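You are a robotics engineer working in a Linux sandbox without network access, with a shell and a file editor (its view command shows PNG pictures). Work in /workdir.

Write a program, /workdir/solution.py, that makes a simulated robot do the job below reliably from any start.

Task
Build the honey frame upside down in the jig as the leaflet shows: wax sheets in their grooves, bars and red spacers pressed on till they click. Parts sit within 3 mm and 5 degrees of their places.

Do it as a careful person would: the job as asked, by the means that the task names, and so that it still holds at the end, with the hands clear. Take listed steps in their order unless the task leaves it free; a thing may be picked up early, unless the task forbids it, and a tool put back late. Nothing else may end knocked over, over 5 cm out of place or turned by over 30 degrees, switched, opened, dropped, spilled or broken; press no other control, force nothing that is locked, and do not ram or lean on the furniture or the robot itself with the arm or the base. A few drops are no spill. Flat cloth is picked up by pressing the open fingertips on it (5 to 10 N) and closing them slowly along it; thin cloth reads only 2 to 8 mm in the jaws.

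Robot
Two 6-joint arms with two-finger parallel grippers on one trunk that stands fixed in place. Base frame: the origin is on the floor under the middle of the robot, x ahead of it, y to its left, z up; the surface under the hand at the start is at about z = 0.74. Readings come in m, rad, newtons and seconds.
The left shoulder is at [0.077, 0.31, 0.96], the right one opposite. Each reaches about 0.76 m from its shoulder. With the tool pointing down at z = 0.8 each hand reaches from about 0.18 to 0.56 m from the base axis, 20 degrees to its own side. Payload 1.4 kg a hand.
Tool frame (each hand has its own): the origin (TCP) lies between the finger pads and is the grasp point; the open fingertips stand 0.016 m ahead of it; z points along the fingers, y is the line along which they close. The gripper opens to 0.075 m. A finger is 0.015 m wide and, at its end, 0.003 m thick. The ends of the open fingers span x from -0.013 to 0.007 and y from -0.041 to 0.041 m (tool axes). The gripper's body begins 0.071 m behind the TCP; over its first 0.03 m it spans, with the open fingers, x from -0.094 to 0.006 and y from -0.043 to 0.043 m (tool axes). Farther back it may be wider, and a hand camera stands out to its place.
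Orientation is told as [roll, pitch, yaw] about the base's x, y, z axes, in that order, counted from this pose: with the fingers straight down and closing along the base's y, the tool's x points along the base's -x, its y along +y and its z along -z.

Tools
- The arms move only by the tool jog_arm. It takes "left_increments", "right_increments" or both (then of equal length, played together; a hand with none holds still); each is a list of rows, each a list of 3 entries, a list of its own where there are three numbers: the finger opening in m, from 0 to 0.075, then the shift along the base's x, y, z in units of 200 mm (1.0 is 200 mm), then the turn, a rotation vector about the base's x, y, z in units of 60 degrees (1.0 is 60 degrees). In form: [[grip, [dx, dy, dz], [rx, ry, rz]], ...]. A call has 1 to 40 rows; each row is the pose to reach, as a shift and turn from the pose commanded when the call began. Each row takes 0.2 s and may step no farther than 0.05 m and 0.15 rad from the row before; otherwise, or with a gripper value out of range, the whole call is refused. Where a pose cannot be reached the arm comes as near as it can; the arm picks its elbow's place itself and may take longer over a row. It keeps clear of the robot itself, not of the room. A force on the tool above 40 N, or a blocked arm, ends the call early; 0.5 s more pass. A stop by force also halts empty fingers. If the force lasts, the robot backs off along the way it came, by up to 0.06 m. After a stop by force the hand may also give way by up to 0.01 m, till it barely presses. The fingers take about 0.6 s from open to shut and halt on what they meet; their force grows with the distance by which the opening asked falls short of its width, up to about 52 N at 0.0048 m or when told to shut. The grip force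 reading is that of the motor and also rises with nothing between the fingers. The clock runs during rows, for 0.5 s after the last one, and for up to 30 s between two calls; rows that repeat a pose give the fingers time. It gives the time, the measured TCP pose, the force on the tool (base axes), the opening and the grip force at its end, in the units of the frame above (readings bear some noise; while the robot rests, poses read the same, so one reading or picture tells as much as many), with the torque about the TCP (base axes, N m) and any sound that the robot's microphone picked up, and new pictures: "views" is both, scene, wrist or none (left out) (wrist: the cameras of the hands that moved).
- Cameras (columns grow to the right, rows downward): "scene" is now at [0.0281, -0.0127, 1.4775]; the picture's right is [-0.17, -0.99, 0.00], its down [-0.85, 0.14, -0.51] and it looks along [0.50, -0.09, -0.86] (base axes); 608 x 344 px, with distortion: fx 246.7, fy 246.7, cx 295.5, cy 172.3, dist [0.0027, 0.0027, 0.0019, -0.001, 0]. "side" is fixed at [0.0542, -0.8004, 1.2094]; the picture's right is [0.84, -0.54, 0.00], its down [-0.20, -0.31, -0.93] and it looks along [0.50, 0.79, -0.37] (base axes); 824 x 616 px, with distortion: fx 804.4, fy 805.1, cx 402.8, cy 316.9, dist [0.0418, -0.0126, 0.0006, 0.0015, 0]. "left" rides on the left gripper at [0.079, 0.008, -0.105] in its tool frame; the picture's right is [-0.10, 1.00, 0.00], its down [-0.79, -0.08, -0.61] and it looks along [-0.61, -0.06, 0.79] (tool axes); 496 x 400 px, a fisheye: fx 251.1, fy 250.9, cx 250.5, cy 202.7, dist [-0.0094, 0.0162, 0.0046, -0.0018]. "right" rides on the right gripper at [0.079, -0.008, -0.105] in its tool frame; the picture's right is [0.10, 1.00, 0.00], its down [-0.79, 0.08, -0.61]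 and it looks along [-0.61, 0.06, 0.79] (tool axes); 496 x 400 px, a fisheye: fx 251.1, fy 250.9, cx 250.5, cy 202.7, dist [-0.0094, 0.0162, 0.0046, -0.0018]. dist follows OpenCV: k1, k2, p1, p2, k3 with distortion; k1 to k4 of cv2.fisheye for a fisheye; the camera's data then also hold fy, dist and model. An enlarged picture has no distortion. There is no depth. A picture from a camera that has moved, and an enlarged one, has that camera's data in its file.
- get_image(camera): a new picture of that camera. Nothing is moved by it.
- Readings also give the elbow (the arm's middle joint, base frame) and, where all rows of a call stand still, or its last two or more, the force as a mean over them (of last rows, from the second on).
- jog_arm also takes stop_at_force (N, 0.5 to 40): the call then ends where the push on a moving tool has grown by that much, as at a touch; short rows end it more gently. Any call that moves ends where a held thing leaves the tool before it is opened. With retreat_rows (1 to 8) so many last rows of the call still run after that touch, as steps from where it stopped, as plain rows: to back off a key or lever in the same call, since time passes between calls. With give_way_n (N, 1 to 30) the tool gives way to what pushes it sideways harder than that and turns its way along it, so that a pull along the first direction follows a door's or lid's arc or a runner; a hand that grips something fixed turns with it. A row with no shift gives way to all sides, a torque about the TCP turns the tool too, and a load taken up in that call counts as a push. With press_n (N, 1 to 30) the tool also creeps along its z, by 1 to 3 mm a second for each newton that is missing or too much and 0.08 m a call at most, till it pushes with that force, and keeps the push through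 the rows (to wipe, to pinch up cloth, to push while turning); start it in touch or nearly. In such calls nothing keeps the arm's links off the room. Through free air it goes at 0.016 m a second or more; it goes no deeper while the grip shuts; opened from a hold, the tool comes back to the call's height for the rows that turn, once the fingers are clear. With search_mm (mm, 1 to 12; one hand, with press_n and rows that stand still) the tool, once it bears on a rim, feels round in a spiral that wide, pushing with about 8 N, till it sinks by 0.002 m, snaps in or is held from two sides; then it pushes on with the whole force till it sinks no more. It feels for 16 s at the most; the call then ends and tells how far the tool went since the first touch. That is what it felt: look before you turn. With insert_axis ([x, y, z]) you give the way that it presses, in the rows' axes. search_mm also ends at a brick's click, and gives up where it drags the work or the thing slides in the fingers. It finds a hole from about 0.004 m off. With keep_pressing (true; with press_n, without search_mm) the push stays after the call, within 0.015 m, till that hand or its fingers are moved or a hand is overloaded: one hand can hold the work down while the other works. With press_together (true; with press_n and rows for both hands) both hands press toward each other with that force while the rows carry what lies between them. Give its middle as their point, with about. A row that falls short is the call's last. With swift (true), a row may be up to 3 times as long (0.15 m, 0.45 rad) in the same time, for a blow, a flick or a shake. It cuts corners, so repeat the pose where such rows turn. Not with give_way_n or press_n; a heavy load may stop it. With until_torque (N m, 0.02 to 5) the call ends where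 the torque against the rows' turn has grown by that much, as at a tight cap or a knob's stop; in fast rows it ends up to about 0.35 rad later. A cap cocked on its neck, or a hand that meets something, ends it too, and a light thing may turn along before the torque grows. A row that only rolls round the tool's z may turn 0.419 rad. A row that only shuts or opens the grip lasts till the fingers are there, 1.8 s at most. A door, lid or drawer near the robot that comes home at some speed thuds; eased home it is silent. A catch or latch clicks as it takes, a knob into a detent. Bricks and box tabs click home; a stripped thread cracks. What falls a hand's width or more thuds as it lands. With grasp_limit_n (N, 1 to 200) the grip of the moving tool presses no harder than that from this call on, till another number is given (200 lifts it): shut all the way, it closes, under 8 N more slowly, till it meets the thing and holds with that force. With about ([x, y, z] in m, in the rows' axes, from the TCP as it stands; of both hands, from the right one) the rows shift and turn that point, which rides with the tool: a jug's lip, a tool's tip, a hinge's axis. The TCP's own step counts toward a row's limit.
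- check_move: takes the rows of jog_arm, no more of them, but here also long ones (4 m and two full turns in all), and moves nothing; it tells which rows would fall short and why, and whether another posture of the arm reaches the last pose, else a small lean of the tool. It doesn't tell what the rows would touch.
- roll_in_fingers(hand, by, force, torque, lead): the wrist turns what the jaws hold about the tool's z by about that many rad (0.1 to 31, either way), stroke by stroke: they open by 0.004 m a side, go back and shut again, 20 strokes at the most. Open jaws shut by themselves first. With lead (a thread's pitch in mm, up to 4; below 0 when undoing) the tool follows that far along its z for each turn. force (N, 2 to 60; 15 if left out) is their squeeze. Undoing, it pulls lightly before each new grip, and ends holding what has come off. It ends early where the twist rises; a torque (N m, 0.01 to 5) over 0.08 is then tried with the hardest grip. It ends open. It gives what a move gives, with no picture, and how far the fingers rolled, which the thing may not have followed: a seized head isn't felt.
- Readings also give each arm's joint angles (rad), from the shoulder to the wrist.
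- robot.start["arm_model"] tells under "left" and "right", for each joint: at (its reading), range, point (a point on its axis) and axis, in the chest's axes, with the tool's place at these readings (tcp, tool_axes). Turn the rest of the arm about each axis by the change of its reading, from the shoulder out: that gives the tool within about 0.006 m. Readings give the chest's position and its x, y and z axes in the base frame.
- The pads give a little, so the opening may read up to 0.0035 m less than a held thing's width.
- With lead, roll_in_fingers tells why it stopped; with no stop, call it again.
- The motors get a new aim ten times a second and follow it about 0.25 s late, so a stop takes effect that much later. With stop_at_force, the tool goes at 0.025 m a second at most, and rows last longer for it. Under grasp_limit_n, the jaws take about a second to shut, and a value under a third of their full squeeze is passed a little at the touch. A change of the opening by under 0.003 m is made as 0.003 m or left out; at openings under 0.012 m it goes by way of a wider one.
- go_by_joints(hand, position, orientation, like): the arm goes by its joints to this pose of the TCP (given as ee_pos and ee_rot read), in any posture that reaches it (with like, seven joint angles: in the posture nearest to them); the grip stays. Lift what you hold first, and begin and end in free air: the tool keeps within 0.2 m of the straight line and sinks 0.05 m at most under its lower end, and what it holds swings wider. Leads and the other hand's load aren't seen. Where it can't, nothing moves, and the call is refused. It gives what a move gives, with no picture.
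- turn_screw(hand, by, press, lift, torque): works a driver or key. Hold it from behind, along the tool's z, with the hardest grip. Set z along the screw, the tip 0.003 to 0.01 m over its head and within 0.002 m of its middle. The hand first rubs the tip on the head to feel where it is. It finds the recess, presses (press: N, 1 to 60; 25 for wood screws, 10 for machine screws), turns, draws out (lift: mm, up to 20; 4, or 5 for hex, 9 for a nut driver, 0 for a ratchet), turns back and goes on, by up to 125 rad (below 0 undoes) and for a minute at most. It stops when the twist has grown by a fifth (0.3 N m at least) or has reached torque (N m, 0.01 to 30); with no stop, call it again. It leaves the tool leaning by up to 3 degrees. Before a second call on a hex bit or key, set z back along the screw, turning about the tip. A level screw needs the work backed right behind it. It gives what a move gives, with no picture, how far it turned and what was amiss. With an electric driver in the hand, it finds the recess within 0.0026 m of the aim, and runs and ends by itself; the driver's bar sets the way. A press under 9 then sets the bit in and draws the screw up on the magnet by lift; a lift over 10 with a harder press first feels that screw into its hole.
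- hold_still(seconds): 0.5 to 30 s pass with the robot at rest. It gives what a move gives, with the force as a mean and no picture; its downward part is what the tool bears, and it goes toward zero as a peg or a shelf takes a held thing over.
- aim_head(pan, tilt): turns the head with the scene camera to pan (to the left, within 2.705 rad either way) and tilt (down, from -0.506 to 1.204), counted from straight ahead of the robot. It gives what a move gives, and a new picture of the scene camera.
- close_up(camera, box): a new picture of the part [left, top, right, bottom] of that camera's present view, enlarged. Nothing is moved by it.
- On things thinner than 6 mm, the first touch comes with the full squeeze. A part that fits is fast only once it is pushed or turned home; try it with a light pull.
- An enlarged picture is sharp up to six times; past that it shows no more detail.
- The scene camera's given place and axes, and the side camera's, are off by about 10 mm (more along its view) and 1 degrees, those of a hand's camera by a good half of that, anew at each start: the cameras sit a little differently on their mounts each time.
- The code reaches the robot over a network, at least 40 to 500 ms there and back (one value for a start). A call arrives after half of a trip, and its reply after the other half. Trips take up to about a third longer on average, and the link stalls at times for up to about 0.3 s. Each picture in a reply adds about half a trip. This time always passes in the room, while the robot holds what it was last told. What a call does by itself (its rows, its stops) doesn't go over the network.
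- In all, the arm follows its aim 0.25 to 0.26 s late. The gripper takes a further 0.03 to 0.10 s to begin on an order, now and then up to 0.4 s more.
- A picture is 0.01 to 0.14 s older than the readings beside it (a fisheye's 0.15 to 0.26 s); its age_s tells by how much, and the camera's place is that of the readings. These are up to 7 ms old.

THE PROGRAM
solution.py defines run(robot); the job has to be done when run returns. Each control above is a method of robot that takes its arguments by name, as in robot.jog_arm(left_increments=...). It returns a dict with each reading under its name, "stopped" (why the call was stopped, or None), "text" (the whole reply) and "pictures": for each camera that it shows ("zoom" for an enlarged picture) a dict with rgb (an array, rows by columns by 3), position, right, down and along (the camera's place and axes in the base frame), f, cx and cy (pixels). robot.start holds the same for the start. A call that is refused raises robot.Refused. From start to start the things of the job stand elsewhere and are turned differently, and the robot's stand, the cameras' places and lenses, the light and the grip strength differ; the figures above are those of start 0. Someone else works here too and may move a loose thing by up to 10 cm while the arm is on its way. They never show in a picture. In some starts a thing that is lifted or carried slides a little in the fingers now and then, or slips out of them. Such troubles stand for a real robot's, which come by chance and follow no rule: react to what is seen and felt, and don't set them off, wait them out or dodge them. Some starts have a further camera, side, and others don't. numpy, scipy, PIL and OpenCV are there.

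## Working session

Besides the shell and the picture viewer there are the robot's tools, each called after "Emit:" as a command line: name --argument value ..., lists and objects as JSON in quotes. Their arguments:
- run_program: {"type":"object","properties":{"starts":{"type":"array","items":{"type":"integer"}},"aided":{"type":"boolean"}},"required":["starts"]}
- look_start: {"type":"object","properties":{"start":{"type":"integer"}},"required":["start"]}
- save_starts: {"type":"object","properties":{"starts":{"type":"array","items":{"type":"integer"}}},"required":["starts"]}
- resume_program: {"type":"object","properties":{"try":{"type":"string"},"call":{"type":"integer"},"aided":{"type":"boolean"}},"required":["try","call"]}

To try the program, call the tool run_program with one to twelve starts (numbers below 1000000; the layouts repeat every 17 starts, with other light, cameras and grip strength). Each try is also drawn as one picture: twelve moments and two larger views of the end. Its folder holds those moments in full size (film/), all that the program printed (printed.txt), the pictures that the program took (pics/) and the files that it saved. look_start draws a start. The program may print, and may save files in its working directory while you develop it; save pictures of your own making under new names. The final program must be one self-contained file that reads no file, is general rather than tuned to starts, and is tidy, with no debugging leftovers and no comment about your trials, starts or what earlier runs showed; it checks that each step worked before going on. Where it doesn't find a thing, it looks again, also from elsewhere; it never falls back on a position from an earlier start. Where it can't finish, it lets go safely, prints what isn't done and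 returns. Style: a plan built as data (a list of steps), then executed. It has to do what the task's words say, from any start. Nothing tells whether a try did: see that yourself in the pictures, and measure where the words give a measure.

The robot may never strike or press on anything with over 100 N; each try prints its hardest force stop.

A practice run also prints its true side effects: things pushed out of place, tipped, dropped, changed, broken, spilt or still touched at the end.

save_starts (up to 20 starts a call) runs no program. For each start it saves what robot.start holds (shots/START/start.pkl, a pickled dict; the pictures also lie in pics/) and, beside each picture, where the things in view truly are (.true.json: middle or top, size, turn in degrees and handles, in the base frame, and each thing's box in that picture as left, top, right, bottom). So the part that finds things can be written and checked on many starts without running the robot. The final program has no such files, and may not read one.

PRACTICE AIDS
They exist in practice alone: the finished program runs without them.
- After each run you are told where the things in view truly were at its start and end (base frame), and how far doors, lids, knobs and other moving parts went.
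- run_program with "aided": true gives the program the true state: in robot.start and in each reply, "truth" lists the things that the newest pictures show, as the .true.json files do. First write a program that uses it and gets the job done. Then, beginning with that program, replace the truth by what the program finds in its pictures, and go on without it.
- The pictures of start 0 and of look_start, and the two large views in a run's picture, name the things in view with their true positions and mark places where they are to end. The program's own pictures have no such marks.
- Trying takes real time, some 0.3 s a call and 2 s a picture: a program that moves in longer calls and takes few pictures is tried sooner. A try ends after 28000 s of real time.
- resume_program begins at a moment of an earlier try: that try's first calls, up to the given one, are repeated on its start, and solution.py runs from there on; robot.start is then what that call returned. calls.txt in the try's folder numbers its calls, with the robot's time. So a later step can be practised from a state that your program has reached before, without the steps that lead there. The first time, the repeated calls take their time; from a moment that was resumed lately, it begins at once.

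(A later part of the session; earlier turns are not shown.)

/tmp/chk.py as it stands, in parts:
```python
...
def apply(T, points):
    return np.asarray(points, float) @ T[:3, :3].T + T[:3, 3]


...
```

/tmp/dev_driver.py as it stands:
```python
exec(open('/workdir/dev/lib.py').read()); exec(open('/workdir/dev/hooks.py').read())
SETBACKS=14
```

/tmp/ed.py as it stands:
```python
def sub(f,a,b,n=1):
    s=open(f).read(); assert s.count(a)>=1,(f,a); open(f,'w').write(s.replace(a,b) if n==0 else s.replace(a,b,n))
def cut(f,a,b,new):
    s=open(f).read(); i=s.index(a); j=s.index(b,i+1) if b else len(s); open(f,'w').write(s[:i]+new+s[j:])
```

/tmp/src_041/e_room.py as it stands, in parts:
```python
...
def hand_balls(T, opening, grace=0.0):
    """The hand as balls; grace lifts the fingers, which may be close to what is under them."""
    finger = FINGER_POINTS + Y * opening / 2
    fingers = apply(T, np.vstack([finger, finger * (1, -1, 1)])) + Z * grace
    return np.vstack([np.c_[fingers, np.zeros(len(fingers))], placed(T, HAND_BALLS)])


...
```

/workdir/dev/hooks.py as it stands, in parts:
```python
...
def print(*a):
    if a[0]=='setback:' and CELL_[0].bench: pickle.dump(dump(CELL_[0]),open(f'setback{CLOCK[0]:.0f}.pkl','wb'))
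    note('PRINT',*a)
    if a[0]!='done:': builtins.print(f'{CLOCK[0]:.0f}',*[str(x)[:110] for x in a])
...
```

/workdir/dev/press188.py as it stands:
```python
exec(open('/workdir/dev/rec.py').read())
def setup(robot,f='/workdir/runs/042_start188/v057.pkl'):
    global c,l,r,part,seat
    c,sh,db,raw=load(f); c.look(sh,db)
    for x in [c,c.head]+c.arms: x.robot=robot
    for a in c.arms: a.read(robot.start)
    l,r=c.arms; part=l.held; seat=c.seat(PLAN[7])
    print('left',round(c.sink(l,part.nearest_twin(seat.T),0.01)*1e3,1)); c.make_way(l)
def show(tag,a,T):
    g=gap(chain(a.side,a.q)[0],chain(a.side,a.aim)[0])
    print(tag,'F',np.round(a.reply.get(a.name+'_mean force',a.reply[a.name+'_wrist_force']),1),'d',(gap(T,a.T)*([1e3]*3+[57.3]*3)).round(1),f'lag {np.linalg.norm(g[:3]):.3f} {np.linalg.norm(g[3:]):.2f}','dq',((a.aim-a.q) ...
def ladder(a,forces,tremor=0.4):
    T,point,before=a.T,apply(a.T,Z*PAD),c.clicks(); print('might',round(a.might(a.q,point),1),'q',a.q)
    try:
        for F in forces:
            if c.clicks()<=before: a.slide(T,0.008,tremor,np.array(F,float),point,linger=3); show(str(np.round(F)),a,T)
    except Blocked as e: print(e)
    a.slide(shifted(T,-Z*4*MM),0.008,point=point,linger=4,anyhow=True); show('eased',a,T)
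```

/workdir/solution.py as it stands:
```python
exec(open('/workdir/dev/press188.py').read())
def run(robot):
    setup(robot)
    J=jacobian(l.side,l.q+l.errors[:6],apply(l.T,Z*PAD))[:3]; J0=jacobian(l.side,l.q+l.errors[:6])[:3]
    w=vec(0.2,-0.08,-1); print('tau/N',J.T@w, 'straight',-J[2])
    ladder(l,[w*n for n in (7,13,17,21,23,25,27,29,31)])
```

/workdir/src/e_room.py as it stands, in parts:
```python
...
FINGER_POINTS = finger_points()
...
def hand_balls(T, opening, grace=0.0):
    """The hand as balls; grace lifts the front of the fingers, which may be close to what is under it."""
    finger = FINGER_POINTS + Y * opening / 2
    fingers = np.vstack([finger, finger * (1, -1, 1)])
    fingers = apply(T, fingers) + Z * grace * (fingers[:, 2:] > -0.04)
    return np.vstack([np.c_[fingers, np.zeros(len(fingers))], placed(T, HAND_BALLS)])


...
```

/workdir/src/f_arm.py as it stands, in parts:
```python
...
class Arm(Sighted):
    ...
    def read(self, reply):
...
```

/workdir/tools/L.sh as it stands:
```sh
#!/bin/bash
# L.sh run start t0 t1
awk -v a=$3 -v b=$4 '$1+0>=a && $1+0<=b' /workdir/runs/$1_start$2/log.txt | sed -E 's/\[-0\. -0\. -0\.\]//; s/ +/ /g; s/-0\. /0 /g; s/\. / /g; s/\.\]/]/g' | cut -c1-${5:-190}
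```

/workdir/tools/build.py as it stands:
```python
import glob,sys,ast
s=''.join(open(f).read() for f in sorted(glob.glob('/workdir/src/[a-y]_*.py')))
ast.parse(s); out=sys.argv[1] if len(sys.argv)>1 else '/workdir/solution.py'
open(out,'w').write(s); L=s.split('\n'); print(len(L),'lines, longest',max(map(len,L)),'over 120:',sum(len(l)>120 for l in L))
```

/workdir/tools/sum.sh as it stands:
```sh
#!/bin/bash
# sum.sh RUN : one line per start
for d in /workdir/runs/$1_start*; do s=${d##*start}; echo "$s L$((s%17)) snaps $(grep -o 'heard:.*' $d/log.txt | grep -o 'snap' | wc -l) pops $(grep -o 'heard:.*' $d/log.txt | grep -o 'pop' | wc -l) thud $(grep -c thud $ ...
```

```bash
cat /tmp/bash_jobs.1000/a8d00a78c67c/stdout /tmp/bash_jobs.1000/a8d00a78c67c/stderr | cut -c1-200; wc -l /tmp/before.txt /tmp/after.txt
```

```text
2
0 2 l0.5@[0,80]w9t25s0.19  =>  l0.5@[0,80]w22t30s0.21
0 7 l0.5@[0,12]w37t25s0.41  =>  l0.0@[0,9]w20t10>(-90,0,120)l0.4@[0,12]w37t30s0.44
0 8 l0.2@[0,10]w20t25>(-90,-60,30)r0.3@[0,12]w37t35s0.48  =>  l0.3@[0,9]w20t15>(-90,-60,30)r0.4@[0,12]w37t30s0.49
1 8 l0.0@[0,10]w20t25>(-90,0,30)r0.3@[0,12]w37t35s0.42  =>  l0.0@[0,10]w20t30>(-90,0,30)r0.3@[0,12]w37t30s0.44
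2 7 l0.3@[0,12]w37t35s0.49  =>  l0.4@[0,12]w37t30s0.50
2 8 l0.0@[0,9]w37t10>(-90,-60,30)r0.3@[0,12]w37t35s0.50  =>  l0.0@[0,9]w37t15>(-90,-60,30)r0.4@[0,12]w37t30s0.47
3 2 l0.5@[0,80]w9t25s0.19  =>  l0.5@[0,80]w22t30s0.21
3 8 l3.3@[0,13]w37t50>(-90,-120,0)r0.3@[0,12]w37t35s0.48  =>  l3.3@[0,13]w37t50>(-90,-120,0)r0.5@[0,12]w37t25s0.50
4 2 l0.5@[0,80]w9t25s0.19  =>  l0.5@[0,80]w22t30s0.21
5 4 r0.4@[-60,88]w2t35>(-104,-161,44,air30)l0.2@[-30,100]w2t80s0.47  =>  r0.4@[-60,88]w2t40>(-104,-161,44,air30)l0.2@[-30,100]w2t80s0.47
5 7 l0.5@[0,12]w37t35s0.43  =>  l0.6@[0,12]w37t30s0.45
6 2 l0.5@[0,80]w9t25s0.19  =>  l0.5@[0,80]w22t30s0.21
6 8 l0.0@[0,10]w37t20>(-90,-60,30)r0.3@[0,12]w37t35s0.48  =>  l0.0@[0,10]w37t20>(-90,-60,30)r0.4@[0,12]w37t30s0.49
7 7 l0.0@[0,9]w20t10>(-90,-60,120)l0.3@[0,12]w37t35s0.49  =>  l0.0@[0,9]w20t10>(-90,-60,120)l0.4@[0,12]w37t30s0.50
7 8 l0.0@[0,12]w37t15>(-90,60,60)r0.3@[0,12]w37t35s0.50  =>  l0.0@[0,9]w37t15>(-90,0,30)r0.5@[0,12]w37t30s0.47
8 7 l0.3@[0,12]w37t35s0.49  =>  l0.4@[0,12]w37t30s0.50
8 8 l0.4@[0,12]w37t45>(-90,-240,0)r0.4@[0,12]w37t30s0.47  =>  l0.4@[0,12]w37t45>(-90,-240,30)r0.4@[0,12]w37t30s0.47
9 2 l0.5@[0,80]w9t25s0.19  =>  l0.5@[0,80]w22t30s0.21
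9 7 l0.7@[0,12]w37t30s0.44  =>  l0.8@[0,12]w37t25s0.41
9 8 l0.6@[0,12]w37t40>(-90,-180,0)r0.4@[0,12]w37t30s0.49  =>  l0.6@[0,12]w37t40>(-90,-180,30)r0.4@[0,12]w37t30s0.49
10 7 l1.3@[0,12]w37t25s0.07  =>  l0.0@[0,10]w20t35>(-90,0,120)l0.8@[0,12]w37t30s0.30
10 8 l0.2@[0,10]w37t35>(-90,-120,0)r0.3@[0,12]w37t35s0.42  =>  l0.2@[0,10]w37t35>(-90,-120,0)r0.4@[0,12]w37t25s0.46
11 7 l1.4@[0,12]w37t35s0.18  =>  l1.5@[0,12]w37t30s0.17
11 8 l0.0@[0,10]w20t35>(-90,60,0)r0.4@[0,12]w37t30s0.43  =>  l0.0@[0,10]w20t35>(-90,60,0)r0.4@[0,12]w37t25s0.45
12 2 l0.5@[0,80]w9t25s0.19  =>  l0.5@[0,80]w22t30s0.21
12 8 l0.0@[0,12]w37t25>(-90,-120,30)r0.3@[0,12]w37t35s0.48  =>  l0.0@[0,12]w37t25>(-90,-120,30)r0.4@[0,12]w37t30s0.49
13 2 l0.5@[0,80]w9t25s0.19  =>  l0.5@[0,80]w22t30s0.21
13 8 l0.0@[0,9]w37t15>(-90,-60,60)r0.3@[0,12]w37t35s0.48  =>  l0.0@[0,10]w37t25>(-90,-60,60)r0.4@[0,12]w37t30s0.49
14 7 l1.6@[0,12]w37t25s0.07  =>  l0.0@[0,9]w20t10>(-90,0,120)l0.8@[0,12]w37t30s0.30
14 8 l0.0@[0,9]w37t10>(-90,0,30)r0.3@[0,12]w37t35s0.42  =>  l0.0@[0,9]w20t15>(-90,0,30)r0.3@[0,12]w37t30s0.44
15 4 r0.4@[-60,88]w2t35>(-104,-161,44,air30)l0.2@[-30,100]w2t80s0.47  =>  r0.4@[-60,88]w2t40>(-104,-161,44,air30)l0.2@[-30,100]w2t80s0.47
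15 7 l0.3@[0,12]w37t35s0.43  =>  l0.3@[0,12]w37t30s0.45
16 2 l0.5@[0,80]w9t25s0.19  =>  l0.5@[0,80]w22t30s0.21
16 8 l0.0@[0,10]w37t25>(-90,-120,30)r0.3@[0,12]w37t35s0.48  =>  l0.0@[0,10]w37t25>(-90,-120,30)r0.4@[0,12]w37t30s0.49
  17 /tmp/before.txt
  17 /tmp/after.txt
  34 total
```

```bash
cd /workdir/src; python3 - <<'E'
exec(open('/tmp/ed.py').read())
sub('e_room.py','''    """The hand as balls; grace lifts the front of the fingers, which may be close to what is under it."""
    finger = FINGER_POINTS + Y * opening / 2
    fingers = np.vstack([finger, finger * (1, -1, 1)])
    fingers = apply(T, fingers) + Z * grace * (fingers[:, 2:] > -0.04)
    return''','''    """The hand as balls; grace lifts the fingers, which may be close to what is under them."""
    finger = FINGER_POINTS + Y * opening / 2
    fingers = apply(T, np.vstack([finger, finger * (1, -1, 1)])) + Z * grace
    return''')
E
cd ..; (for s in $(seq 0 16); do echo $s; done | OMP_NUM_THREADS=1 xargs -P 2 -n 1 python3 dev/study2.py "range(9)" | sort -n > /tmp/after.txt); cat > /tmp/cmp.py <<'E'
for a,b in zip(open('/tmp/before.txt'),open('/tmp/after.txt')):
    A=a.rsplit(' ',1)[0].split(' | '); B=b.rsplit(' ',1)[0].split(' | ')
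    for k,(x,y) in enumerate(zip(A,B)):
        if x!=y: print(a.split()[0],k,x,' => ',y)
E
python3 /tmp/cmp.py
```

```text
0 7 l0.5@[0,12]w37t25s0.41  =>  l0.8@[0,12]w37t25s0.41
0 8 l0.2@[0,10]w20t25>(-90,-60,30)r0.3@[0,12]w37t35s0.48  =>  l0.3@[0,9]w20t15>(-90,-60,30)r0.3@[0,12]w37t35s0.48
1 8 l0.0@[0,10]w20t25>(-90,0,30)r0.3@[0,12]w37t35s0.42  =>  l0.0@[0,10]w20t30>(-90,0,30)r0.3@[0,12]w37t35s0.42
2 8 l0.0@[0,9]w37t10>(-90,-60,30)r0.3@[0,12]w37t35s0.50  =>  l0.0@[0,9]w37t15>(-90,-60,30)r0.3@[0,12]w37t35s0.50
3 8 l3.3@[0,13]w37t50>(-90,-120,0)r0.3@[0,12]w37t35s0.48  =>  l3.3@[0,13]w37t50>(-90,-120,0)r0.4@[0,12]w37t30s0.49
5 4 r0.4@[-60,88]w2t35>(-104,-161,44,air30)l0.2@[-30,100]w2t80s0.47  =>  r0.4@[-60,88]w2t40>(-104,-161,44,air30)l0.2@[-30,100]w2t80s0.47
7 8 l0.0@[0,12]w37t15>(-90,60,60)r0.3@[0,12]w37t35s0.50  =>  l0.0@[0,12]w37t0>(-130,-60,30)r0.3@[0,12]w37t35s0.50
8 8 l0.4@[0,12]w37t45>(-90,-240,0)r0.4@[0,12]w37t30s0.47  =>  l0.4@[0,12]w37t45>(-90,-240,0)r0.5@[0,12]w37t25s0.44
9 8 l0.6@[0,12]w37t40>(-90,-180,0)r0.4@[0,12]w37t30s0.49  =>  l0.6@[0,12]w37t40>(-90,-180,30)r0.3@[0,12]w37t35s0.48
10 8 l0.2@[0,10]w37t35>(-90,-120,0)r0.3@[0,12]w37t35s0.42  =>  l0.2@[0,10]w37t35>(-90,-120,0)r0.3@[0,12]w37t30s0.44
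13 8 l0.0@[0,9]w37t15>(-90,-60,60)r0.3@[0,12]w37t35s0.48  =>  l0.0@[0,10]w37t25>(-90,-60,60)r0.3@[0,12]w37t35s0.48
14 8 l0.0@[0,9]w37t10>(-90,0,30)r0.3@[0,12]w37t35s0.42  =>  l0.0@[0,9]w20t15>(-90,0,30)r0.3@[0,12]w37t35s0.42
15 4 r0.4@[-60,88]w2t35>(-104,-161,44,air30)l0.2@[-30,100]w2t80s0.47  =>  r0.4@[-60,88]w2t40>(-104,-161,44,air30)l0.2@[-30,100]w2t80s0.47
```

```bash
cd /workdir; cp /tmp/dev_driver.py solution.py; grep -n "press" dev/hooks.py | cut -c1-200; python3 tools/build.py /tmp/cand.py
```

```text
11:def A(v,p=1): return np.array2string(np.asarray(v),precision=p,suppress_small=True,max_line_width=200).replace('  ',' ').replace('  ',' ').replace('[ ','[')
105:for _n in ('grasp','lift','put','press','let_go','hand_over','drag'):
106:    wrap(Hands,_n,(lambda n:lambda r,b,c,*a,**k: note('==',n,'done',f'clicks {c.clicks()}' if n=='press' else f'purchase {a[0].purchase()*1e3:.1f}' if n in('lift','put') else '',truth(c,b) if b el
108:wrap(globals(),'hold_to_press',lambda h,b,c,p,pt,poke: note('### press',p.name,A(pt*1e3),'poke'*poke,desc(h,p)))
2261 lines, longest 120 over 120: 0
```

Emit:
run_program --starts '[205,222,239,214,215,218,204,211,212,209,207,219]'

```text
start 205: the program ran to its end; ended at 1432 s after 569 calls; force stops 0; side effects: none; picture: runs/048_start205/film.png
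truly, at the start (base frame, m): grooved top bar middle [0.556, -0.136, 0.748], turned -86.0 degrees; wax foundation sheet middle [0.451, -0.435, 0.804], turned -90.0 degrees; wax foundation sheet middle [0.509, -0.435, 0.804], turned -90.0 degrees; side bar middle [0.54, 0.305, 0.816], turned -90.0 degrees; side bar middle [0.54, 0.255, 0.816], turned -90.0 degrees; side bar middle [0.54, 0.205, 0.816], turned -90.0 degrees; thin bottom bar middle [0.653, -0.107, 0.745], turned -103.0 degrees; frame spacer middle [0.62, 0.275, 0.747], turned 95.0 degrees; frame spacer middle [0.296, 0.083, 0.747], turned -70.0 degrees
truly, at the end (base frame, m): grooved top bar middle [0.465, -0.08, 0.768], turned -90.0 degrees; wax foundation sheet middle [0.465, 0.007, 0.83], turned 90.0 degrees; wax foundation sheet middle [0.465, -0.167, 0.83], turned 90.0 degrees; side bar middle [0.465, 0.094, 0.83], turned -90.0 degrees; side bar middle [0.465, -0.08, 0.83], turned -90.0 degrees; side bar middle [0.466, -0.253, 0.83], turned -90.0 degrees; thin bottom bar middle [0.465, -0.08, 0.895], turned -90.0 degrees; frame spacer middle [0.465, 0.111, 0.768], turned -88.0 degrees; frame spacer middle [0.466, -0.27, 0.768], turned -90.0 degrees
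1040 setback: the spacer is not seen where it should be

start 222: the program ran to its end; ended at 1340 s after 600 calls; force stops 0; side effects: none; picture: runs/048_start222/film.png
truly, at the start (base frame, m): grooved top bar middle [0.556, -0.136, 0.748], turned -86.0 degrees; wax foundation sheet middle [0.451, -0.435, 0.804], turned -90.0 degrees; wax foundation sheet middle [0.509, -0.435, 0.804], turned -90.0 degrees; side bar middle [0.54, 0.305, 0.816], turned -90.0 degrees; side bar middle [0.54, 0.255, 0.816], turned -90.0 degrees; side bar middle [0.54, 0.205, 0.816], turned -90.0 degrees; thin bottom bar middle [0.653, -0.107, 0.745], turned -103.0 degrees; frame spacer middle [0.62, 0.275, 0.747], turned 95.0 degrees; frame spacer middle [0.296, 0.083, 0.747], turned -70.0 degrees
truly, at the end (base frame, m): grooved top bar middle [0.465, -0.08, 0.768], turned -90.0 degrees; wax foundation sheet middle [0.465, 0.006, 0.83], turned 90.0 degrees; wax foundation sheet middle [0.465, -0.167, 0.83], turned 90.0 degrees; side bar middle [0.464, 0.093, 0.83], turned -90.0 degrees; side bar middle [0.465, -0.08, 0.83], turned -90.0 degrees; side bar middle [0.465, -0.254, 0.83], turned -90.0 degrees; thin bottom bar middle [0.465, -0.08, 0.895], turned -90.0 degrees; frame spacer middle [0.465, -0.271, 0.768], turned -89.0 degrees; frame spacer middle [0.464, 0.11, 0.768], turned 92.0 degrees

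start 239: the program ran to its end; ended at 1333 s after 549 calls; force stops 1, the hardest at 40 N; side effects: none; picture: runs/048_start239/film.png
truly, at the start (base frame, m): grooved top bar middle [0.556, -0.136, 0.748], turned -86.0 degrees; wax foundation sheet middle [0.451, -0.435, 0.804], turned -90.0 degrees; wax foundation sheet middle [0.509, -0.435, 0.804], turned -90.0 degrees; side bar middle [0.54, 0.305, 0.816], turned -90.0 degrees; side bar middle [0.54, 0.255, 0.816], turned -90.0 degrees; side bar middle [0.54, 0.205, 0.816], turned -90.0 degrees; thin bottom bar middle [0.653, -0.107, 0.745], turned -103.0 degrees; frame spacer middle [0.62, 0.275, 0.747], turned 95.0 degrees; frame spacer middle [0.296, 0.083, 0.747], turned -70.0 degrees
truly, at the end (base frame, m): grooved top bar middle [0.465, -0.08, 0.768], turned -90.0 degrees; wax foundation sheet middle [0.465, 0.006, 0.83], turned 90.0 degrees; wax foundation sheet middle [0.465, -0.167, 0.83], turned 90.0 degrees; side bar middle [0.465, 0.093, 0.83], turned -90.0 degrees; side bar middle [0.465, -0.08, 0.83], turned -91.0 degrees; side bar middle [0.465, -0.254, 0.83], turned -91.0 degrees; thin bottom bar middle [0.465, -0.08, 0.895], turned -90.0 degrees; frame spacer middle [0.465, -0.271, 0.768], turned -90.0 degrees; frame spacer middle [0.465, 0.11, 0.768], turned 92.0 degrees

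start 214: the program ran to its end; ended at 1336 s after 525 calls; force stops 0; side effects: none; picture: runs/048_start214/film.png
truly, at the start (base frame, m): grooved top bar middle [0.343, -0.098, 0.748], turned 94.0 degrees; wax foundation sheet middle [0.451, -0.435, 0.804], turned -90.0 degrees; wax foundation sheet middle [0.51, -0.435, 0.804], turned -90.0 degrees; side bar middle [0.54, 0.305, 0.816], turned -90.0 degrees; side bar middle [0.54, 0.255, 0.816], turned -90.0 degrees; side bar middle [0.54, 0.205, 0.816], turned -90.0 degrees; thin bottom bar middle [0.555, -0.092, 0.745], turned -86.0 degrees; frame spacer middle [0.581, 0.114, 0.747], turned 82.0 degrees; frame spacer middle [0.637, 0.159, 0.747], turned -156.0 degrees
truly, at the end (base frame, m): grooved top bar middle [0.465, -0.079, 0.768], turned 90.0 degrees; wax foundation sheet middle [0.466, 0.007, 0.83], turned 90.0 degrees; wax foundation sheet middle [0.466, -0.166, 0.83], turned 90.0 degrees; side bar middle [0.465, 0.094, 0.83], turned -90.0 degrees; side bar middle [0.465, -0.079, 0.83], turned -90.0 degrees; side bar middle [0.465, -0.253, 0.83], turned 90.0 degrees; thin bottom bar middle [0.465, -0.079, 0.895], turned -90.0 degrees; frame spacer middle [0.466, 0.111, 0.768], turned 91.0 degrees; frame spacer middle [0.465, -0.27, 0.768], turned 89.0 degrees

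start 215: the program ran to its end; ended at 1256 s after 575 calls; force stops 0; side effects: none; picture: runs/048_start215/film.png
truly, at the start (base frame, m): grooved top bar middle [0.564, -0.143, 0.748], turned -91.0 degrees; wax foundation sheet middle [0.451, -0.485, 0.804], turned -90.0 degrees; wax foundation sheet middle [0.509, -0.485, 0.804], turned -90.0 degrees; side bar middle [0.54, 0.255, 0.816], turned -90.0 degrees; side bar middle [0.54, 0.205, 0.816], turned -90.0 degrees; side bar middle [0.54, 0.155, 0.816], turned -90.0 degrees; thin bottom bar middle [0.605, -0.13, 0.755], turned -90.0 degrees; frame spacer middle [0.372, 0.227, 0.747], turned -88.0 degrees; frame spacer middle [0.619, 0.088, 0.747], turned -113.0 degrees
truly, at the end (base frame, m): grooved top bar middle [0.465, -0.13, 0.768], turned -90.0 degrees; wax foundation sheet middle [0.464, -0.043, 0.83], turned 90.0 degrees; wax foundation sheet middle [0.465, -0.216, 0.83], turned 90.0 degrees; side bar middle [0.465, 0.044, 0.83], turned -91.0 degrees; side bar middle [0.465, -0.13, 0.83], turned -90.0 degrees; side bar middle [0.465, -0.303, 0.83], turned -91.0 degrees; thin bottom bar middle [0.465, -0.13, 0.895], turned -90.0 degrees; frame spacer middle [0.465, 0.061, 0.768], turned -89.0 degrees; frame spacer middle [0.465, -0.32, 0.768], turned 90.0 degrees
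714 setback: the wax sheet does not sit in its place
1051 setback: the spacer is not seen where it should be

start 218: the program ran to its end; ended at 1413 s after 599 calls; force stops 0; side effects: none; picture: runs/048_start218/film.png
truly, at the start (base frame, m): grooved top bar middle [0.332, -0.112, 0.748], turned 66.0 degrees; wax foundation sheet middle [0.451, -0.435, 0.804], turned -90.0 degrees; wax foundation sheet middle [0.51, -0.435, 0.804], turned -90.0 degrees; side bar middle [0.54, 0.305, 0.816], turned -90.0 degrees; side bar middle [0.54, 0.255, 0.816], turned -90.0 degrees; side bar middle [0.54, 0.205, 0.816], turned -90.0 degrees; thin bottom bar middle [0.547, -0.061, 0.745], turned -97.0 degrees; frame spacer middle [0.413, 0.204, 0.747], turned 144.0 degrees; frame spacer middle [0.392, 0.319, 0.747], turned -160.0 degrees
truly, at the end (base frame, m): grooved top bar middle [0.465, -0.08, 0.768], turned 90.0 degrees; wax foundation sheet middle [0.464, 0.007, 0.83], turned 90.0 degrees; wax foundation sheet middle [0.465, -0.166, 0.83], turned 90.0 degrees; side bar middle [0.464, 0.094, 0.83], turned -90.0 degrees; side bar middle [0.465, -0.08, 0.83], turned -91.0 degrees; side bar middle [0.466, -0.253, 0.83], turned -90.0 degrees; thin bottom bar middle [0.465, -0.08, 0.895], turned -90.0 degrees; frame spacer middle [0.464, 0.111, 0.768], turned -88.0 degrees; frame spacer middle [0.466, -0.27, 0.768], turned -90.0 degrees
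1184 setback: the spacer is not seen where it should be

start 204: the program ran to its end; ended at 1135 s after 531 calls; force stops 0; side effects: none; picture: runs/048_start204/film.png
truly, at the start (base frame, m): grooved top bar middle [0.647, -0.207, 0.748], turned 87.0 degrees; wax foundation sheet middle [0.451, -0.385, 0.804], turned -90.0 degrees; wax foundation sheet middle [0.509, -0.385, 0.804], turned -90.0 degrees; side bar middle [0.54, 0.355, 0.816], turned -90.0 degrees; side bar middle [0.54, 0.305, 0.816], turned -90.0 degrees; side bar middle [0.54, 0.255, 0.816], turned -90.0 degrees; thin bottom bar middle [0.605, -0.03, 0.755], turned -90.0 degrees; frame spacer middle [0.467, 0.312, 0.747], turned -122.0 degrees; frame spacer middle [0.537, 0.109, 0.747], turned -24.0 degrees
truly, at the end (base frame, m): grooved top bar middle [0.465, -0.03, 0.768], turned 90.0 degrees; wax foundation sheet middle [0.465, 0.056, 0.83], turned 90.0 degrees; wax foundation sheet middle [0.465, -0.116, 0.83], turned 90.0 degrees; side bar middle [0.465, 0.143, 0.83], turned -89.0 degrees; side bar middle [0.465, -0.03, 0.83], turned -90.0 degrees; side bar middle [0.466, -0.204, 0.83], turned -89.0 degrees; thin bottom bar middle [0.465, -0.03, 0.895], turned -90.0 degrees; frame spacer middle [0.465, 0.16, 0.768], turned 90.0 degrees; frame spacer middle [0.466, -0.221, 0.768], turned -90.0 degrees

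start 211: the program ran to its end; ended at 1461 s after 650 calls; force stops 0; side effects: none; picture: runs/048_start211/film.png
truly, at the start (base frame, m): grooved top bar middle [0.672, 0.002, 0.748], turned 92.0 degrees; wax foundation sheet middle [0.451, -0.335, 0.804], turned -90.0 degrees; wax foundation sheet middle [0.509, -0.335, 0.804], turned -90.0 degrees; side bar middle [0.54, 0.405, 0.816], turned -90.0 degrees; side bar middle [0.54, 0.355, 0.816], turned -90.0 degrees; side bar middle [0.54, 0.305, 0.816], turned -90.0 degrees; thin bottom bar middle [0.551, -0.081, 0.745], turned -88.0 degrees; frame spacer middle [0.471, 0.344, 0.747], turned -128.0 degrees; frame spacer middle [0.503, 0.484, 0.747], turned -76.0 degrees
truly, at the end (base frame, m): grooved top bar middle [0.465, 0.02, 0.768], turned 90.0 degrees; wax foundation sheet middle [0.464, 0.106, 0.83], turned 90.0 degrees; wax foundation sheet middle [0.465, -0.068, 0.83], turned 90.0 degrees; side bar middle [0.464, 0.193, 0.83], turned -89.0 degrees; side bar middle [0.465, 0.02, 0.83], turned -90.0 degrees; side bar middle [0.466, -0.154, 0.83], turned -90.0 degrees; thin bottom bar middle [0.465, 0.02, 0.895], turned -90.0 degrees; frame spacer middle [0.464, 0.21, 0.768], turned 90.0 degrees; frame spacer middle [0.466, -0.171, 0.768], turned -90.0 degrees
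522 setback: the hand does not get to the side bar

start 212: the program ran to its end; ended at 1362 s after 598 calls; force stops 0; side effects: none; picture: runs/048_start212/film.png
truly, at the start (base frame, m): grooved top bar middle [0.376, -0.073, 0.748], turned -92.0 degrees; wax foundation sheet middle [0.451, -0.335, 0.804], turned -90.0 degrees; wax foundation sheet middle [0.509, -0.335, 0.804], turned -90.0 degrees; side bar middle [0.54, 0.405, 0.816], turned -90.0 degrees; side bar middle [0.54, 0.355, 0.816], turned -90.0 degrees; side bar middle [0.54, 0.305, 0.816], turned -90.0 degrees; thin bottom bar middle [0.566, 0.007, 0.745], turned -97.0 degrees; frame spacer middle [0.693, 0.333, 0.747], turned -156.0 degrees; frame spacer middle [0.405, 0.312, 0.747], turned 56.0 degrees
truly, at the end (base frame, m): grooved top bar middle [0.465, 0.02, 0.768], turned -90.0 degrees; wax foundation sheet middle [0.465, 0.107, 0.83], turned 90.0 degrees; wax foundation sheet middle [0.464, -0.066, 0.83], turned 90.0 degrees; side bar middle [0.465, 0.194, 0.83], turned -90.0 degrees; side bar middle [0.465, 0.02, 0.83], turned -91.0 degrees; side bar middle [0.464, -0.153, 0.83], turned -90.0 degrees; thin bottom bar middle [0.465, 0.02, 0.895], turned -90.0 degrees; frame spacer middle [0.464, -0.17, 0.768], turned -90.0 degrees; frame spacer middle [0.465, 0.211, 0.768], turned -90.0 degrees

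start 209: the program ran to its end; ended at 1066 s after 415 calls; force stops 0; side effects: none; picture: runs/048_start209/film.png
truly, at the start (base frame, m): grooved top bar middle [0.548, 0.095, 0.748], turned -88.0 degrees; wax foundation sheet middle [0.451, -0.285, 0.804], turned -90.0 degrees; wax foundation sheet middle [0.509, -0.285, 0.804], turned -90.0 degrees; side bar middle [0.54, 0.455, 0.816], turned -90.0 degrees; side bar middle [0.54, 0.405, 0.816], turned -90.0 degrees; side bar middle [0.54, 0.355, 0.816], turned -90.0 degrees; thin bottom bar middle [0.609, 0.058, 0.755], turned -91.0 degrees; frame spacer middle [0.449, 0.403, 0.747], turned -82.0 degrees; frame spacer middle [0.397, 0.252, 0.747], turned -130.0 degrees
truly, at the end (base frame, m): grooved top bar middle [0.443, 0.078, 0.777], turned -91.0 degrees; wax foundation sheet middle [0.445, 0.165, 0.839], turned -91.0 degrees; wax foundation sheet middle [0.449, -0.008, 0.843], turned -85.0 degrees; side bar middle [0.447, 0.252, 0.839], turned -91.0 degrees; side bar middle [0.443, 0.078, 0.839], turned 89.0 degrees; side bar middle [0.47, -0.16, 0.773], turned -90.0 degrees; thin bottom bar middle [0.609, 0.058, 0.755], turned -91.0 degrees; frame spacer middle [0.449, 0.403, 0.747], turned -82.0 degrees; frame spacer middle [0.397, 0.252, 0.747], turned -130.0 degrees
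841 setback: the wax sheet does not sit in its place
865 undone: press on the right side bar
1008 setback: the side bar is not seen where it should be
1044 the frame has fallen out of the jig
1066 NOT DONE: lay the top bar in the jig, groove up
1066 NOT DONE: press on the right side bar
1066 NOT DONE: press on the middle side bar
1066 NOT DONE: press on the left side bar
1066 NOT DONE: slide the left wax sheet into its grooves
1066 NOT DONE: slide the right wax sheet into its grooves
1066 NOT DONE: press on the bottom bar
1066 NOT DONE: press on the left spacer
1066 NOT DONE: press on the right spacer

start 207: the program ran to its end; ended at 1481 s after 557 calls; force stops 0; side effects: none; picture: runs/048_start207/film.png
truly, at the start (base frame, m): grooved top bar middle [0.557, -0.016, 0.748], turned -89.0 degrees; wax foundation sheet middle [0.451, -0.385, 0.804], turned -90.0 degrees; wax foundation sheet middle [0.509, -0.385, 0.804], turned -90.0 degrees; side bar middle [0.54, 0.355, 0.816], turned -90.0 degrees; side bar middle [0.54, 0.305, 0.816], turned -90.0 degrees; side bar middle [0.54, 0.255, 0.816], turned -90.0 degrees; thin bottom bar middle [0.606, -0.028, 0.755], turned -90.0 degrees; frame spacer middle [0.708, 0.239, 0.747], turned 55.0 degrees; frame spacer middle [0.524, 0.411, 0.747], turned -75.0 degrees
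truly, at the end (base frame, m): grooved top bar middle [0.465, -0.029, 0.768], turned -90.0 degrees; wax foundation sheet middle [0.465, 0.058, 0.83], turned 90.0 degrees; wax foundation sheet middle [0.465, -0.115, 0.83], turned 90.0 degrees; side bar middle [0.465, 0.144, 0.83], turned -90.0 degrees; side bar middle [0.465, -0.029, 0.83], turned -90.0 degrees; side bar middle [0.466, -0.203, 0.83], turned -89.0 degrees; thin bottom bar middle [0.465, -0.029, 0.895], turned -90.0 degrees; frame spacer middle [0.466, -0.22, 0.768], turned 89.0 degrees; frame spacer middle [0.465, 0.161, 0.768], turned -90.0 degrees

start 219: the program ran to its end; ended at 1323 s after 538 calls; force stops 0; side effects: none; picture: runs/048_start219/film.png
truly, at the start (base frame, m): grooved top bar middle [0.542, 0.034, 0.748], turned -87.0 degrees; wax foundation sheet middle [0.451, -0.285, 0.804], turned -90.0 degrees; wax foundation sheet middle [0.509, -0.285, 0.804], turned -90.0 degrees; side bar middle [0.54, 0.455, 0.816], turned -90.0 degrees; side bar middle [0.54, 0.405, 0.816], turned -90.0 degrees; side bar middle [0.54, 0.355, 0.816], turned -90.0 degrees; thin bottom bar middle [0.605, 0.07, 0.755], turned -90.0 degrees; frame spacer middle [0.656, 0.322, 0.747], turned -36.0 degrees; frame spacer middle [0.322, 0.105, 0.747], turned -118.0 degrees
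truly, at the end (base frame, m): grooved top bar middle [0.465, 0.07, 0.768], turned -90.0 degrees; wax foundation sheet middle [0.466, 0.157, 0.83], turned -90.0 degrees; wax foundation sheet middle [0.466, -0.016, 0.83], turned -90.0 degrees; side bar middle [0.466, 0.244, 0.83], turned -90.0 degrees; side bar middle [0.465, 0.07, 0.83], turned -90.0 degrees; side bar middle [0.465, -0.103, 0.83], turned -90.0 degrees; thin bottom bar middle [0.465, 0.07, 0.895], turned -90.0 degrees; frame spacer middle [0.465, -0.12, 0.768], turned 89.0 degrees; frame spacer middle [0.466, 0.261, 0.768], turned 90.0 degrees
1147 setback: the spacer cannot be brought there as it is held
```

```bash
cd /workdir; tools/sum.sh 048 | cut -c1-170; tools/L.sh 048 209 660 880 200
```

```text
204 L0 snaps 6 pops 0 thud 0 done 9 setb 0 via 1 repress 0 noroute 0 leant 0 purch 7 10 9 11 25 35 3 7 6 6  1135.0 END cpu 103
205 L1 snaps 6 pops 0 thud 0 done 9 setb 1 via 1 repress 1 noroute 3 leant 0 purch 7 10 11 10 25 36 4 6 6 6  1432.0 END cpu 167
207 L3 snaps 6 pops 0 thud 0 done 9 setb 0 via 2 repress 0 noroute 1 leant 0 purch 7 10 10 11 23 35 4 7 7 7  1480.9 END cpu 161
209 L5 snaps 3 pops 1 thud 0 done 5 setb 2 via 1 repress 0 noroute 2 leant 0 purch 7 4 4 4 23 36 4  1065.7 END cpu 108
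211 L7 snaps 6 pops 0 thud 0 done 9 setb 1 via 2 repress 0 noroute 4 leant 0 purch 6 10 10 4 35 31 4 7 5 7 6  1461.1 END cpu 113
212 L8 snaps 6 pops 0 thud 0 done 9 setb 0 via 1 repress 2 noroute 1 leant 0 purch 7 10 9 10 23 35 4 5 6 6  1361.9 END cpu 108
214 L10 snaps 6 pops 0 thud 0 done 9 setb 0 via 2 repress 0 noroute 0 leant 0 purch 7 9 10 10 38 36 4 6 5 6  1336.1 END cpu 125
215 L11 snaps 6 pops 0 thud 0 done 9 setb 2 via 2 repress 0 noroute 0 leant 0 purch 7 10 10 10 34 32 25 4 5 6 5  1255.9 END cpu 118
218 L14 snaps 6 pops 0 thud 0 done 9 setb 1 via 3 repress 0 noroute 0 leant 0 purch 7 10 10 10 25 39 4 7 6 6 4  1412.7 END cpu 164
219 L15 snaps 6 pops 0 thud 0 done 9 setb 1 via 3 repress 0 noroute 2 leant 0 purch 7 11 10 4 29 36 3 6 4 5 6  1323.1 END cpu 166
222 L1 snaps 7 pops 1 thud 0 done 9 setb 0 via 1 repress 3 noroute 2 leant 0 purch 7 10 10 10 25 40 4 4 6 6  1339.9 END cpu 117
239 L1 snaps 7 pops 1 thud 0 done 9 setb 0 via 1 repress 2 noroute 2 leant 0 purch 7 10 10 10 27 37 4 7 7 5  1332.8 END cpu 128
 664.7 travel r 1 [1.09 0.18 0.54 -1.74 -0.6 -1.85] [-3 0 3 4 0 3] w15.1 F[-0.7 0.1 2 ]
 664.7 v034 r:0.76/193 d18.4 l:0.92/61 d1.6 s:0.78/193 d0.9 | wax sheet 0.82 0.88/59 [-1.1 85.9 196.6 -0.2 0.4 0.1] mv1.9 f15 t1.6 stray right 8
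 670.5 slide l [-1.3 0.3 -0.5 0.2 0.1 0 ] miss1.7 w1.0 F[2.2 0.2 0.2]
 670.5 v035 r:0.79/167 d1.0 l:0.92/63 d0.9 s:0.73/193 d0.5 | wax sheet 0.79 0.84/63 [-2.4 87.4 174.7 0 0.2 0 ] mv0.9 f5 t0.5
 676.8 steady l [0.1 1 -1.3 0 0.2 0 ] miss1.2 w1.0 F[2.1 1.5 0.6] sag [-1 -3 -2 1 -1 2] 6s
 676.8 v036 r:0.80/159 d0.5 l:0.93/62 d0.7 s:0.75/194 d0.2 | wax sheet 0.80 0.86/55 [0.4 88.7 163.6 0.1 0.1 0.1] mv1.0 f5 t0.5
 691.4 steady l [1.5 0.1 1.3 0 -0.3 0 ] miss2.2 w1.0 F[1 0.7 -0.6] sag [0 -1 -5 1 -4 -1] 15s
 693.9 part [-0.2 86.3 160.7 -0.1 0 0 ] w1.0 F[-1 -0.6 -0.7]
 696.4 part [-0.7 86.9 155.7 0.1 0.1 0.1] w1.0 F[2.4 0.4 0.6]
 698.9 part [-1.1 87.2 148.7 -0.1 0.2 0 ] w1.0 F[-3.2 -0.5 -1 ]
 701.4 part [1.2 87.9 143.8 0.1 -0.2 0.1] w1.0 F[-1.3 -0.6 -0.7]
 704.0 part [-1.6 86.5 136 -0.2 0.1 -0.1] w1.0 F[-4 -0.8 -1.4]
 706.4 part [-1.2 87.3 129.1 0.1 0.4 -0.1] w1.0 F[3.9 -0.7 0.9]
 709.8 part [-1.7 86.3 107.1 0 0.2 -0.1] w1.0 F[-3.9 -1.3 -1.1]
 713.1 part [-1.4 87.3 83.8 0.2 0.4 -0.2] w1.0 F[-4.8 0.3 -0.8]
 716.4 part [0.1 86.2 61.7 -0.2 0.2 -0.1] w1.0 F[1.7 0.3 0.7]
 719.7 part [-2 85.9 37.6 0.2 0.7 0.1] w1.0 F[1.3 0.5 -0.4]
 722.2 part [0 86.6 31.7 -0.2 0.1 0 ] w1.0 F[-0.7 -0.2 -0.6]
 722.2 == put done purchase 25.4 
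 723.9 jaws l 15 w15.0 F[0.1 0.2 -0.1] 0.1
 727.4 slide l [1.4 0.2 2.9 0 -0.6 -0.1] miss1.7 w15.0 F[4.1 0.3 -1.2]
 727.4 == let_go done 
 727.4 v037 r:0.71/292 d3.1 l:0.63/85 d0.8 s:0.73/189 d0.4 | wax sheet 0.54 0.59/39 [0.3 87.1 32 0.3 0.2 -0.1] mv0.4 f15 t1.8
 727.4 PRINT done: slide the left wax sheet into its grooves
 727.4 ##### wax sheet SEAT [0 -86.9 32 0 0 0 ] r0.07@[0,0,88] w2 t45 k0 t0.1
 727.4 off l start [0 0 10] 18 27
 733.3 slide l [-0.1 -0.4 2.9 0 -0.4 -0.2] miss1.0 w15.0 F[-0.7 0.3 -0.8]
 740.2 travel l 1 [0.32 -0.25 0.34 -0.34 0 0 ] [-2 -7 -3 -2 -3 -2] w15.0 F[2.6 0.1 1 ]
 741.2 aim_here l [-1 0 1 -1 -2 -1]
 741.2 off r goal [0 0 10] 21 30
 754.7 travel r 2 [-0.21 0.73 -0.36 -0.24 0.76 1.83] [-1 -1 5 -3 -5 -1] w24.1 F[-4.5 2.4 -0.7]
 754.7 v038 r:0.89/86 d5.0 s:0.81/186 d0.5 | wax sheet 0.54 0.67/57 [44 -355.5 6.3 0 0.8 -0.2] mv1.1 f12 t1.1
 759.3 slide r [-0.8 0 0.2 -0.2 0.1 -0.2] miss0.8 w24.1 F[0.1 0.2 -0.4]
 759.3 v039 r:0.89/90 d1.9 s:0.82/186 d0.4 | wax sheet 0.55 0.78/70 [43.5 -355.4 6.5 0 1.1 0 ] mv0.6 f12 t1.0
 765.0 slide r [-0.7 -0.2 -0.4 -0.2 -0.2 -0.1] miss0.7 w24.1 F[0.4 -0.3 1.6]
 768.9 steady r [0.2 -0.1 -0.2 -0.1 0 0 ] miss0.2 w24.1 F[0.4 -1.3 -0.8] sag [0 0 1 0 1 1] 4s
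 770.8 jaws r 0 w1.0 F[0.6 -0.1 0.1] 50.2
 770.8 == grasp done 
 774.3 slide r [-0.4 0.2 -0.1 -0.1 -0.1 0.1] miss0.3 w1.0 F[1.6 -0.8 -0.3]
 774.3 v040 r:0.92/58 d1.2 s:0.82/176 d0.4 | wax sheet 0.72 0.83/64 [43 -355.8 46.3 0.1 1.3 0.6] mv0.4 f4 t0.3
 774.3 == lift done purchase 36.8 
 774.3 off r goal [0 0 20] 17 37
 774.3 off r start [0 0 10] 18 28
 778.2 slide r [-0.5 -0.3 -0.6 0 0.1 0.1] miss0.9 w1.0 F[-2.8 0.5 -1 ]
 785.2 travel r 2 [0.44 0.52 -0.54 -0.47 0.71 0.94] [1 6 -3 7 -5 -1] w1.0 F[3.7 0.9 -0.2]
 791.3 travel l 1 [-0.58 -0.18 0.84 -1.78 -0.08 0.66] [1 7 -10 18 -3 1] w15.0 F[1 1.7 2.4]
 791.3 v041 l:0.70/57 d3.2 r:0.53/68 d5.7 s:0.78/216 d0.5 | wax sheet 0.79 0.84/71 [-3.1 -97.5 186.2 -2.1 0.7 0 ] mv13.4 f10 t1.1 stray wax sheet 3
 796.5 slide r [-0.1 -0.8 -2.4 -0.2 0.1 -0.4] miss1.6 w1.0 F[7.8 3 2.7]
 796.5 v042 l:0.77/152 d0.9 r:0.87/65 d1.8 s:0.75/242 d0.4 | wax sheet 0.80 0.84/77 [-1.5 -88 171.4 -0.4 0.4 -0.6] mv1.7 f5 t0.6
 802.6 steady r [0.1 0.1 -1.9 -0.2 0.1 -0.2] miss0.8 w1.0 F[-2.4 -1.1 -0.9] sag [-1 0 -3 3 3 3] 6s
 805.1 part [-1.7 -88 156.8 -0.2 0.2 0.3] w1.0 F[2.6 0.5 1.8]
 807.6 part [1.1 -87.5 152.5 -0.1 -0.1 -0.3] w1.0 F[2.2 0.3 0.3]
 810.3 part [-1.1 -86 146 0.2 0.1 0.4] w1.0 F[-4.3 -0.2 -1.6]
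 812.7 part [0 -86.7 142.3 0.2 0 0.1] w1.0 F[-3.2 -0.9 -1 ]
 815.2 part [0 -85.9 138.3 0.3 -0.1 0.2] w1.0 F[3.7 1 0.7]
 817.7 part [-0.5 -86.3 131.4 0.1 0.1 0.1] w1.0 F[-0.8 0.5 -1.2]
 821.1 part [-0.4 -85.2 108.9 0.1 0.3 0 ] w1.0 F[1.3 1 1 ]
 824.4 >> heard: pop
 824.4 part [-1.6 -87.1 85 -0.3 0.4 0 ] w1.0 F[0.3 1.1 -0.5]
 827.7 part [-1 -87.4 61.1 -0.1 0.4 0.4] w1.0 F[-0.9 -0.6 -1.2]
 831.0 part [-1.2 -84.4 40 0.2 0.1 0.3] w1.0 F[5 1.3 1 ]
 833.5 part [0.1 -85.1 34.8 0.5 0 0.3] w1.0 F[3.8 1.4 0.5]
 835.7 part [0.4 -84 34.1 0.5 0 0.1] w1.0 F[3.4 1.4 0.9]
 835.7 == put done purchase 31.4 
 837.4 jaws r 15 w15.1 F[-1.5 -0.6 -0.1] 0.2
 841.4 slide r [0 -0.3 2 0.3 -0.3 0.1] miss0.7 w15.1 F[4.4 1 0.3]
 841.4 == let_go done 
 841.4 v043 l:0.66/216 d2.3 r:0.52/139 d6.0 s:0.59/236 d0.9 | wax sheet 0.61 0.64/83 [-0.8 -86.9 36.6 -0.1 -0.5 0 ] mv4.7 f20 t2.4 stray left 3 stray right 3
 841.4 PRINT setback: the wax sheet does not sit in its place
 847.0 jaws l 15 w15.0 F[-0.5 0.3 0.8] 0.1
 848.5 jaws r 15 w15.1 F[3.1 1 0.1] 0.0
 854.6 travel l 1 [0.32 -0.25 0.34 -0.34 0 0 ] [2 -8 6 -5 -3 3] w15.0 F[0.6 -1 -2.8]
 855.6 aim_here l [-2 -1 1 0 0 2]
 855.6 off r start [0 0 10] 20 29
 858.0 slide r [-1.4 0.7 1.1 0 0 0.2] miss1.6 w15.1 F[-2.7 -1.2 -1.5]
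 864.0 travel r 1 [-0.32 -0.25 0.34 -0.34 0 0 ] [0 -9 -2 -2 3 4] w15.1 F[2.5 0 1.6]
 865.1 aim_here r [3 1 0 -1 0 -1]
 865.1 v044 s:0.69/314 d0.6 | side bar 0.56 0.63/66 [-3.9 -171.8 22.9 -0.2 -9.6 179.4] mv5.2 f9 t0.5 stray side bar 8
 865.1 v045 s:0.58/393 d1.0 | side bar 0.59 0.64/47 [0.4 0.3 20.2 -0.3 0.3 179.8] mv0.6 f3 t0.3
 865.1 v046 s:0.68/315 d1.0 | side bar 0.55 0.62/67 [-4.1 -171.7 23 -0.2 -9.7 179.6] mv5.4 f9 t0.6 stray side bar 8
 865.1 PRINT undone: press on the right side bar
 865.1 v047 s:0.70/365 d1.5 | wax sheet 0.77 0.83/47 [0.6 87 32.2 0.2 0.1 0.1] mv0.3 f3 t0.2
 865.1 ##### side bar SEAT [0 -173.5 20 0 0 0 ] r0.20@[0,0,80] w22 t25 k0 t0.4
 865.1 off r goal [0 -9 3] 19 28
 875.0 travel r 1 [0.27 0.45 -0.1 -0.56 0.44 1.24] [-2 4 1 2 -2 -3] w44.1 F[-4.8 -2.2 -1.1]
 875.0 v048 r:0.77/208 d6.2 s:0.68/239 d0.4 | side bar 0.52 0.61/144 [-0.5 -172.7 21.9 1.9 9.2 -179.5] mv3.9 f12 t1.4
 879.8 slide r [0.2 -1.3 -1.5 -0.2 0 -0.3] miss1.4 w44.1 F[-0.7 -1.4 -0.4]
 879.8 v049 r:0.77/205 d0.2 s:0.68/239 d0.4 | side bar 0.52 0.59/152 [-0.3 -172.9 21.9 -2 -9.2 179.5] mv0.2 f12 t1.3
```

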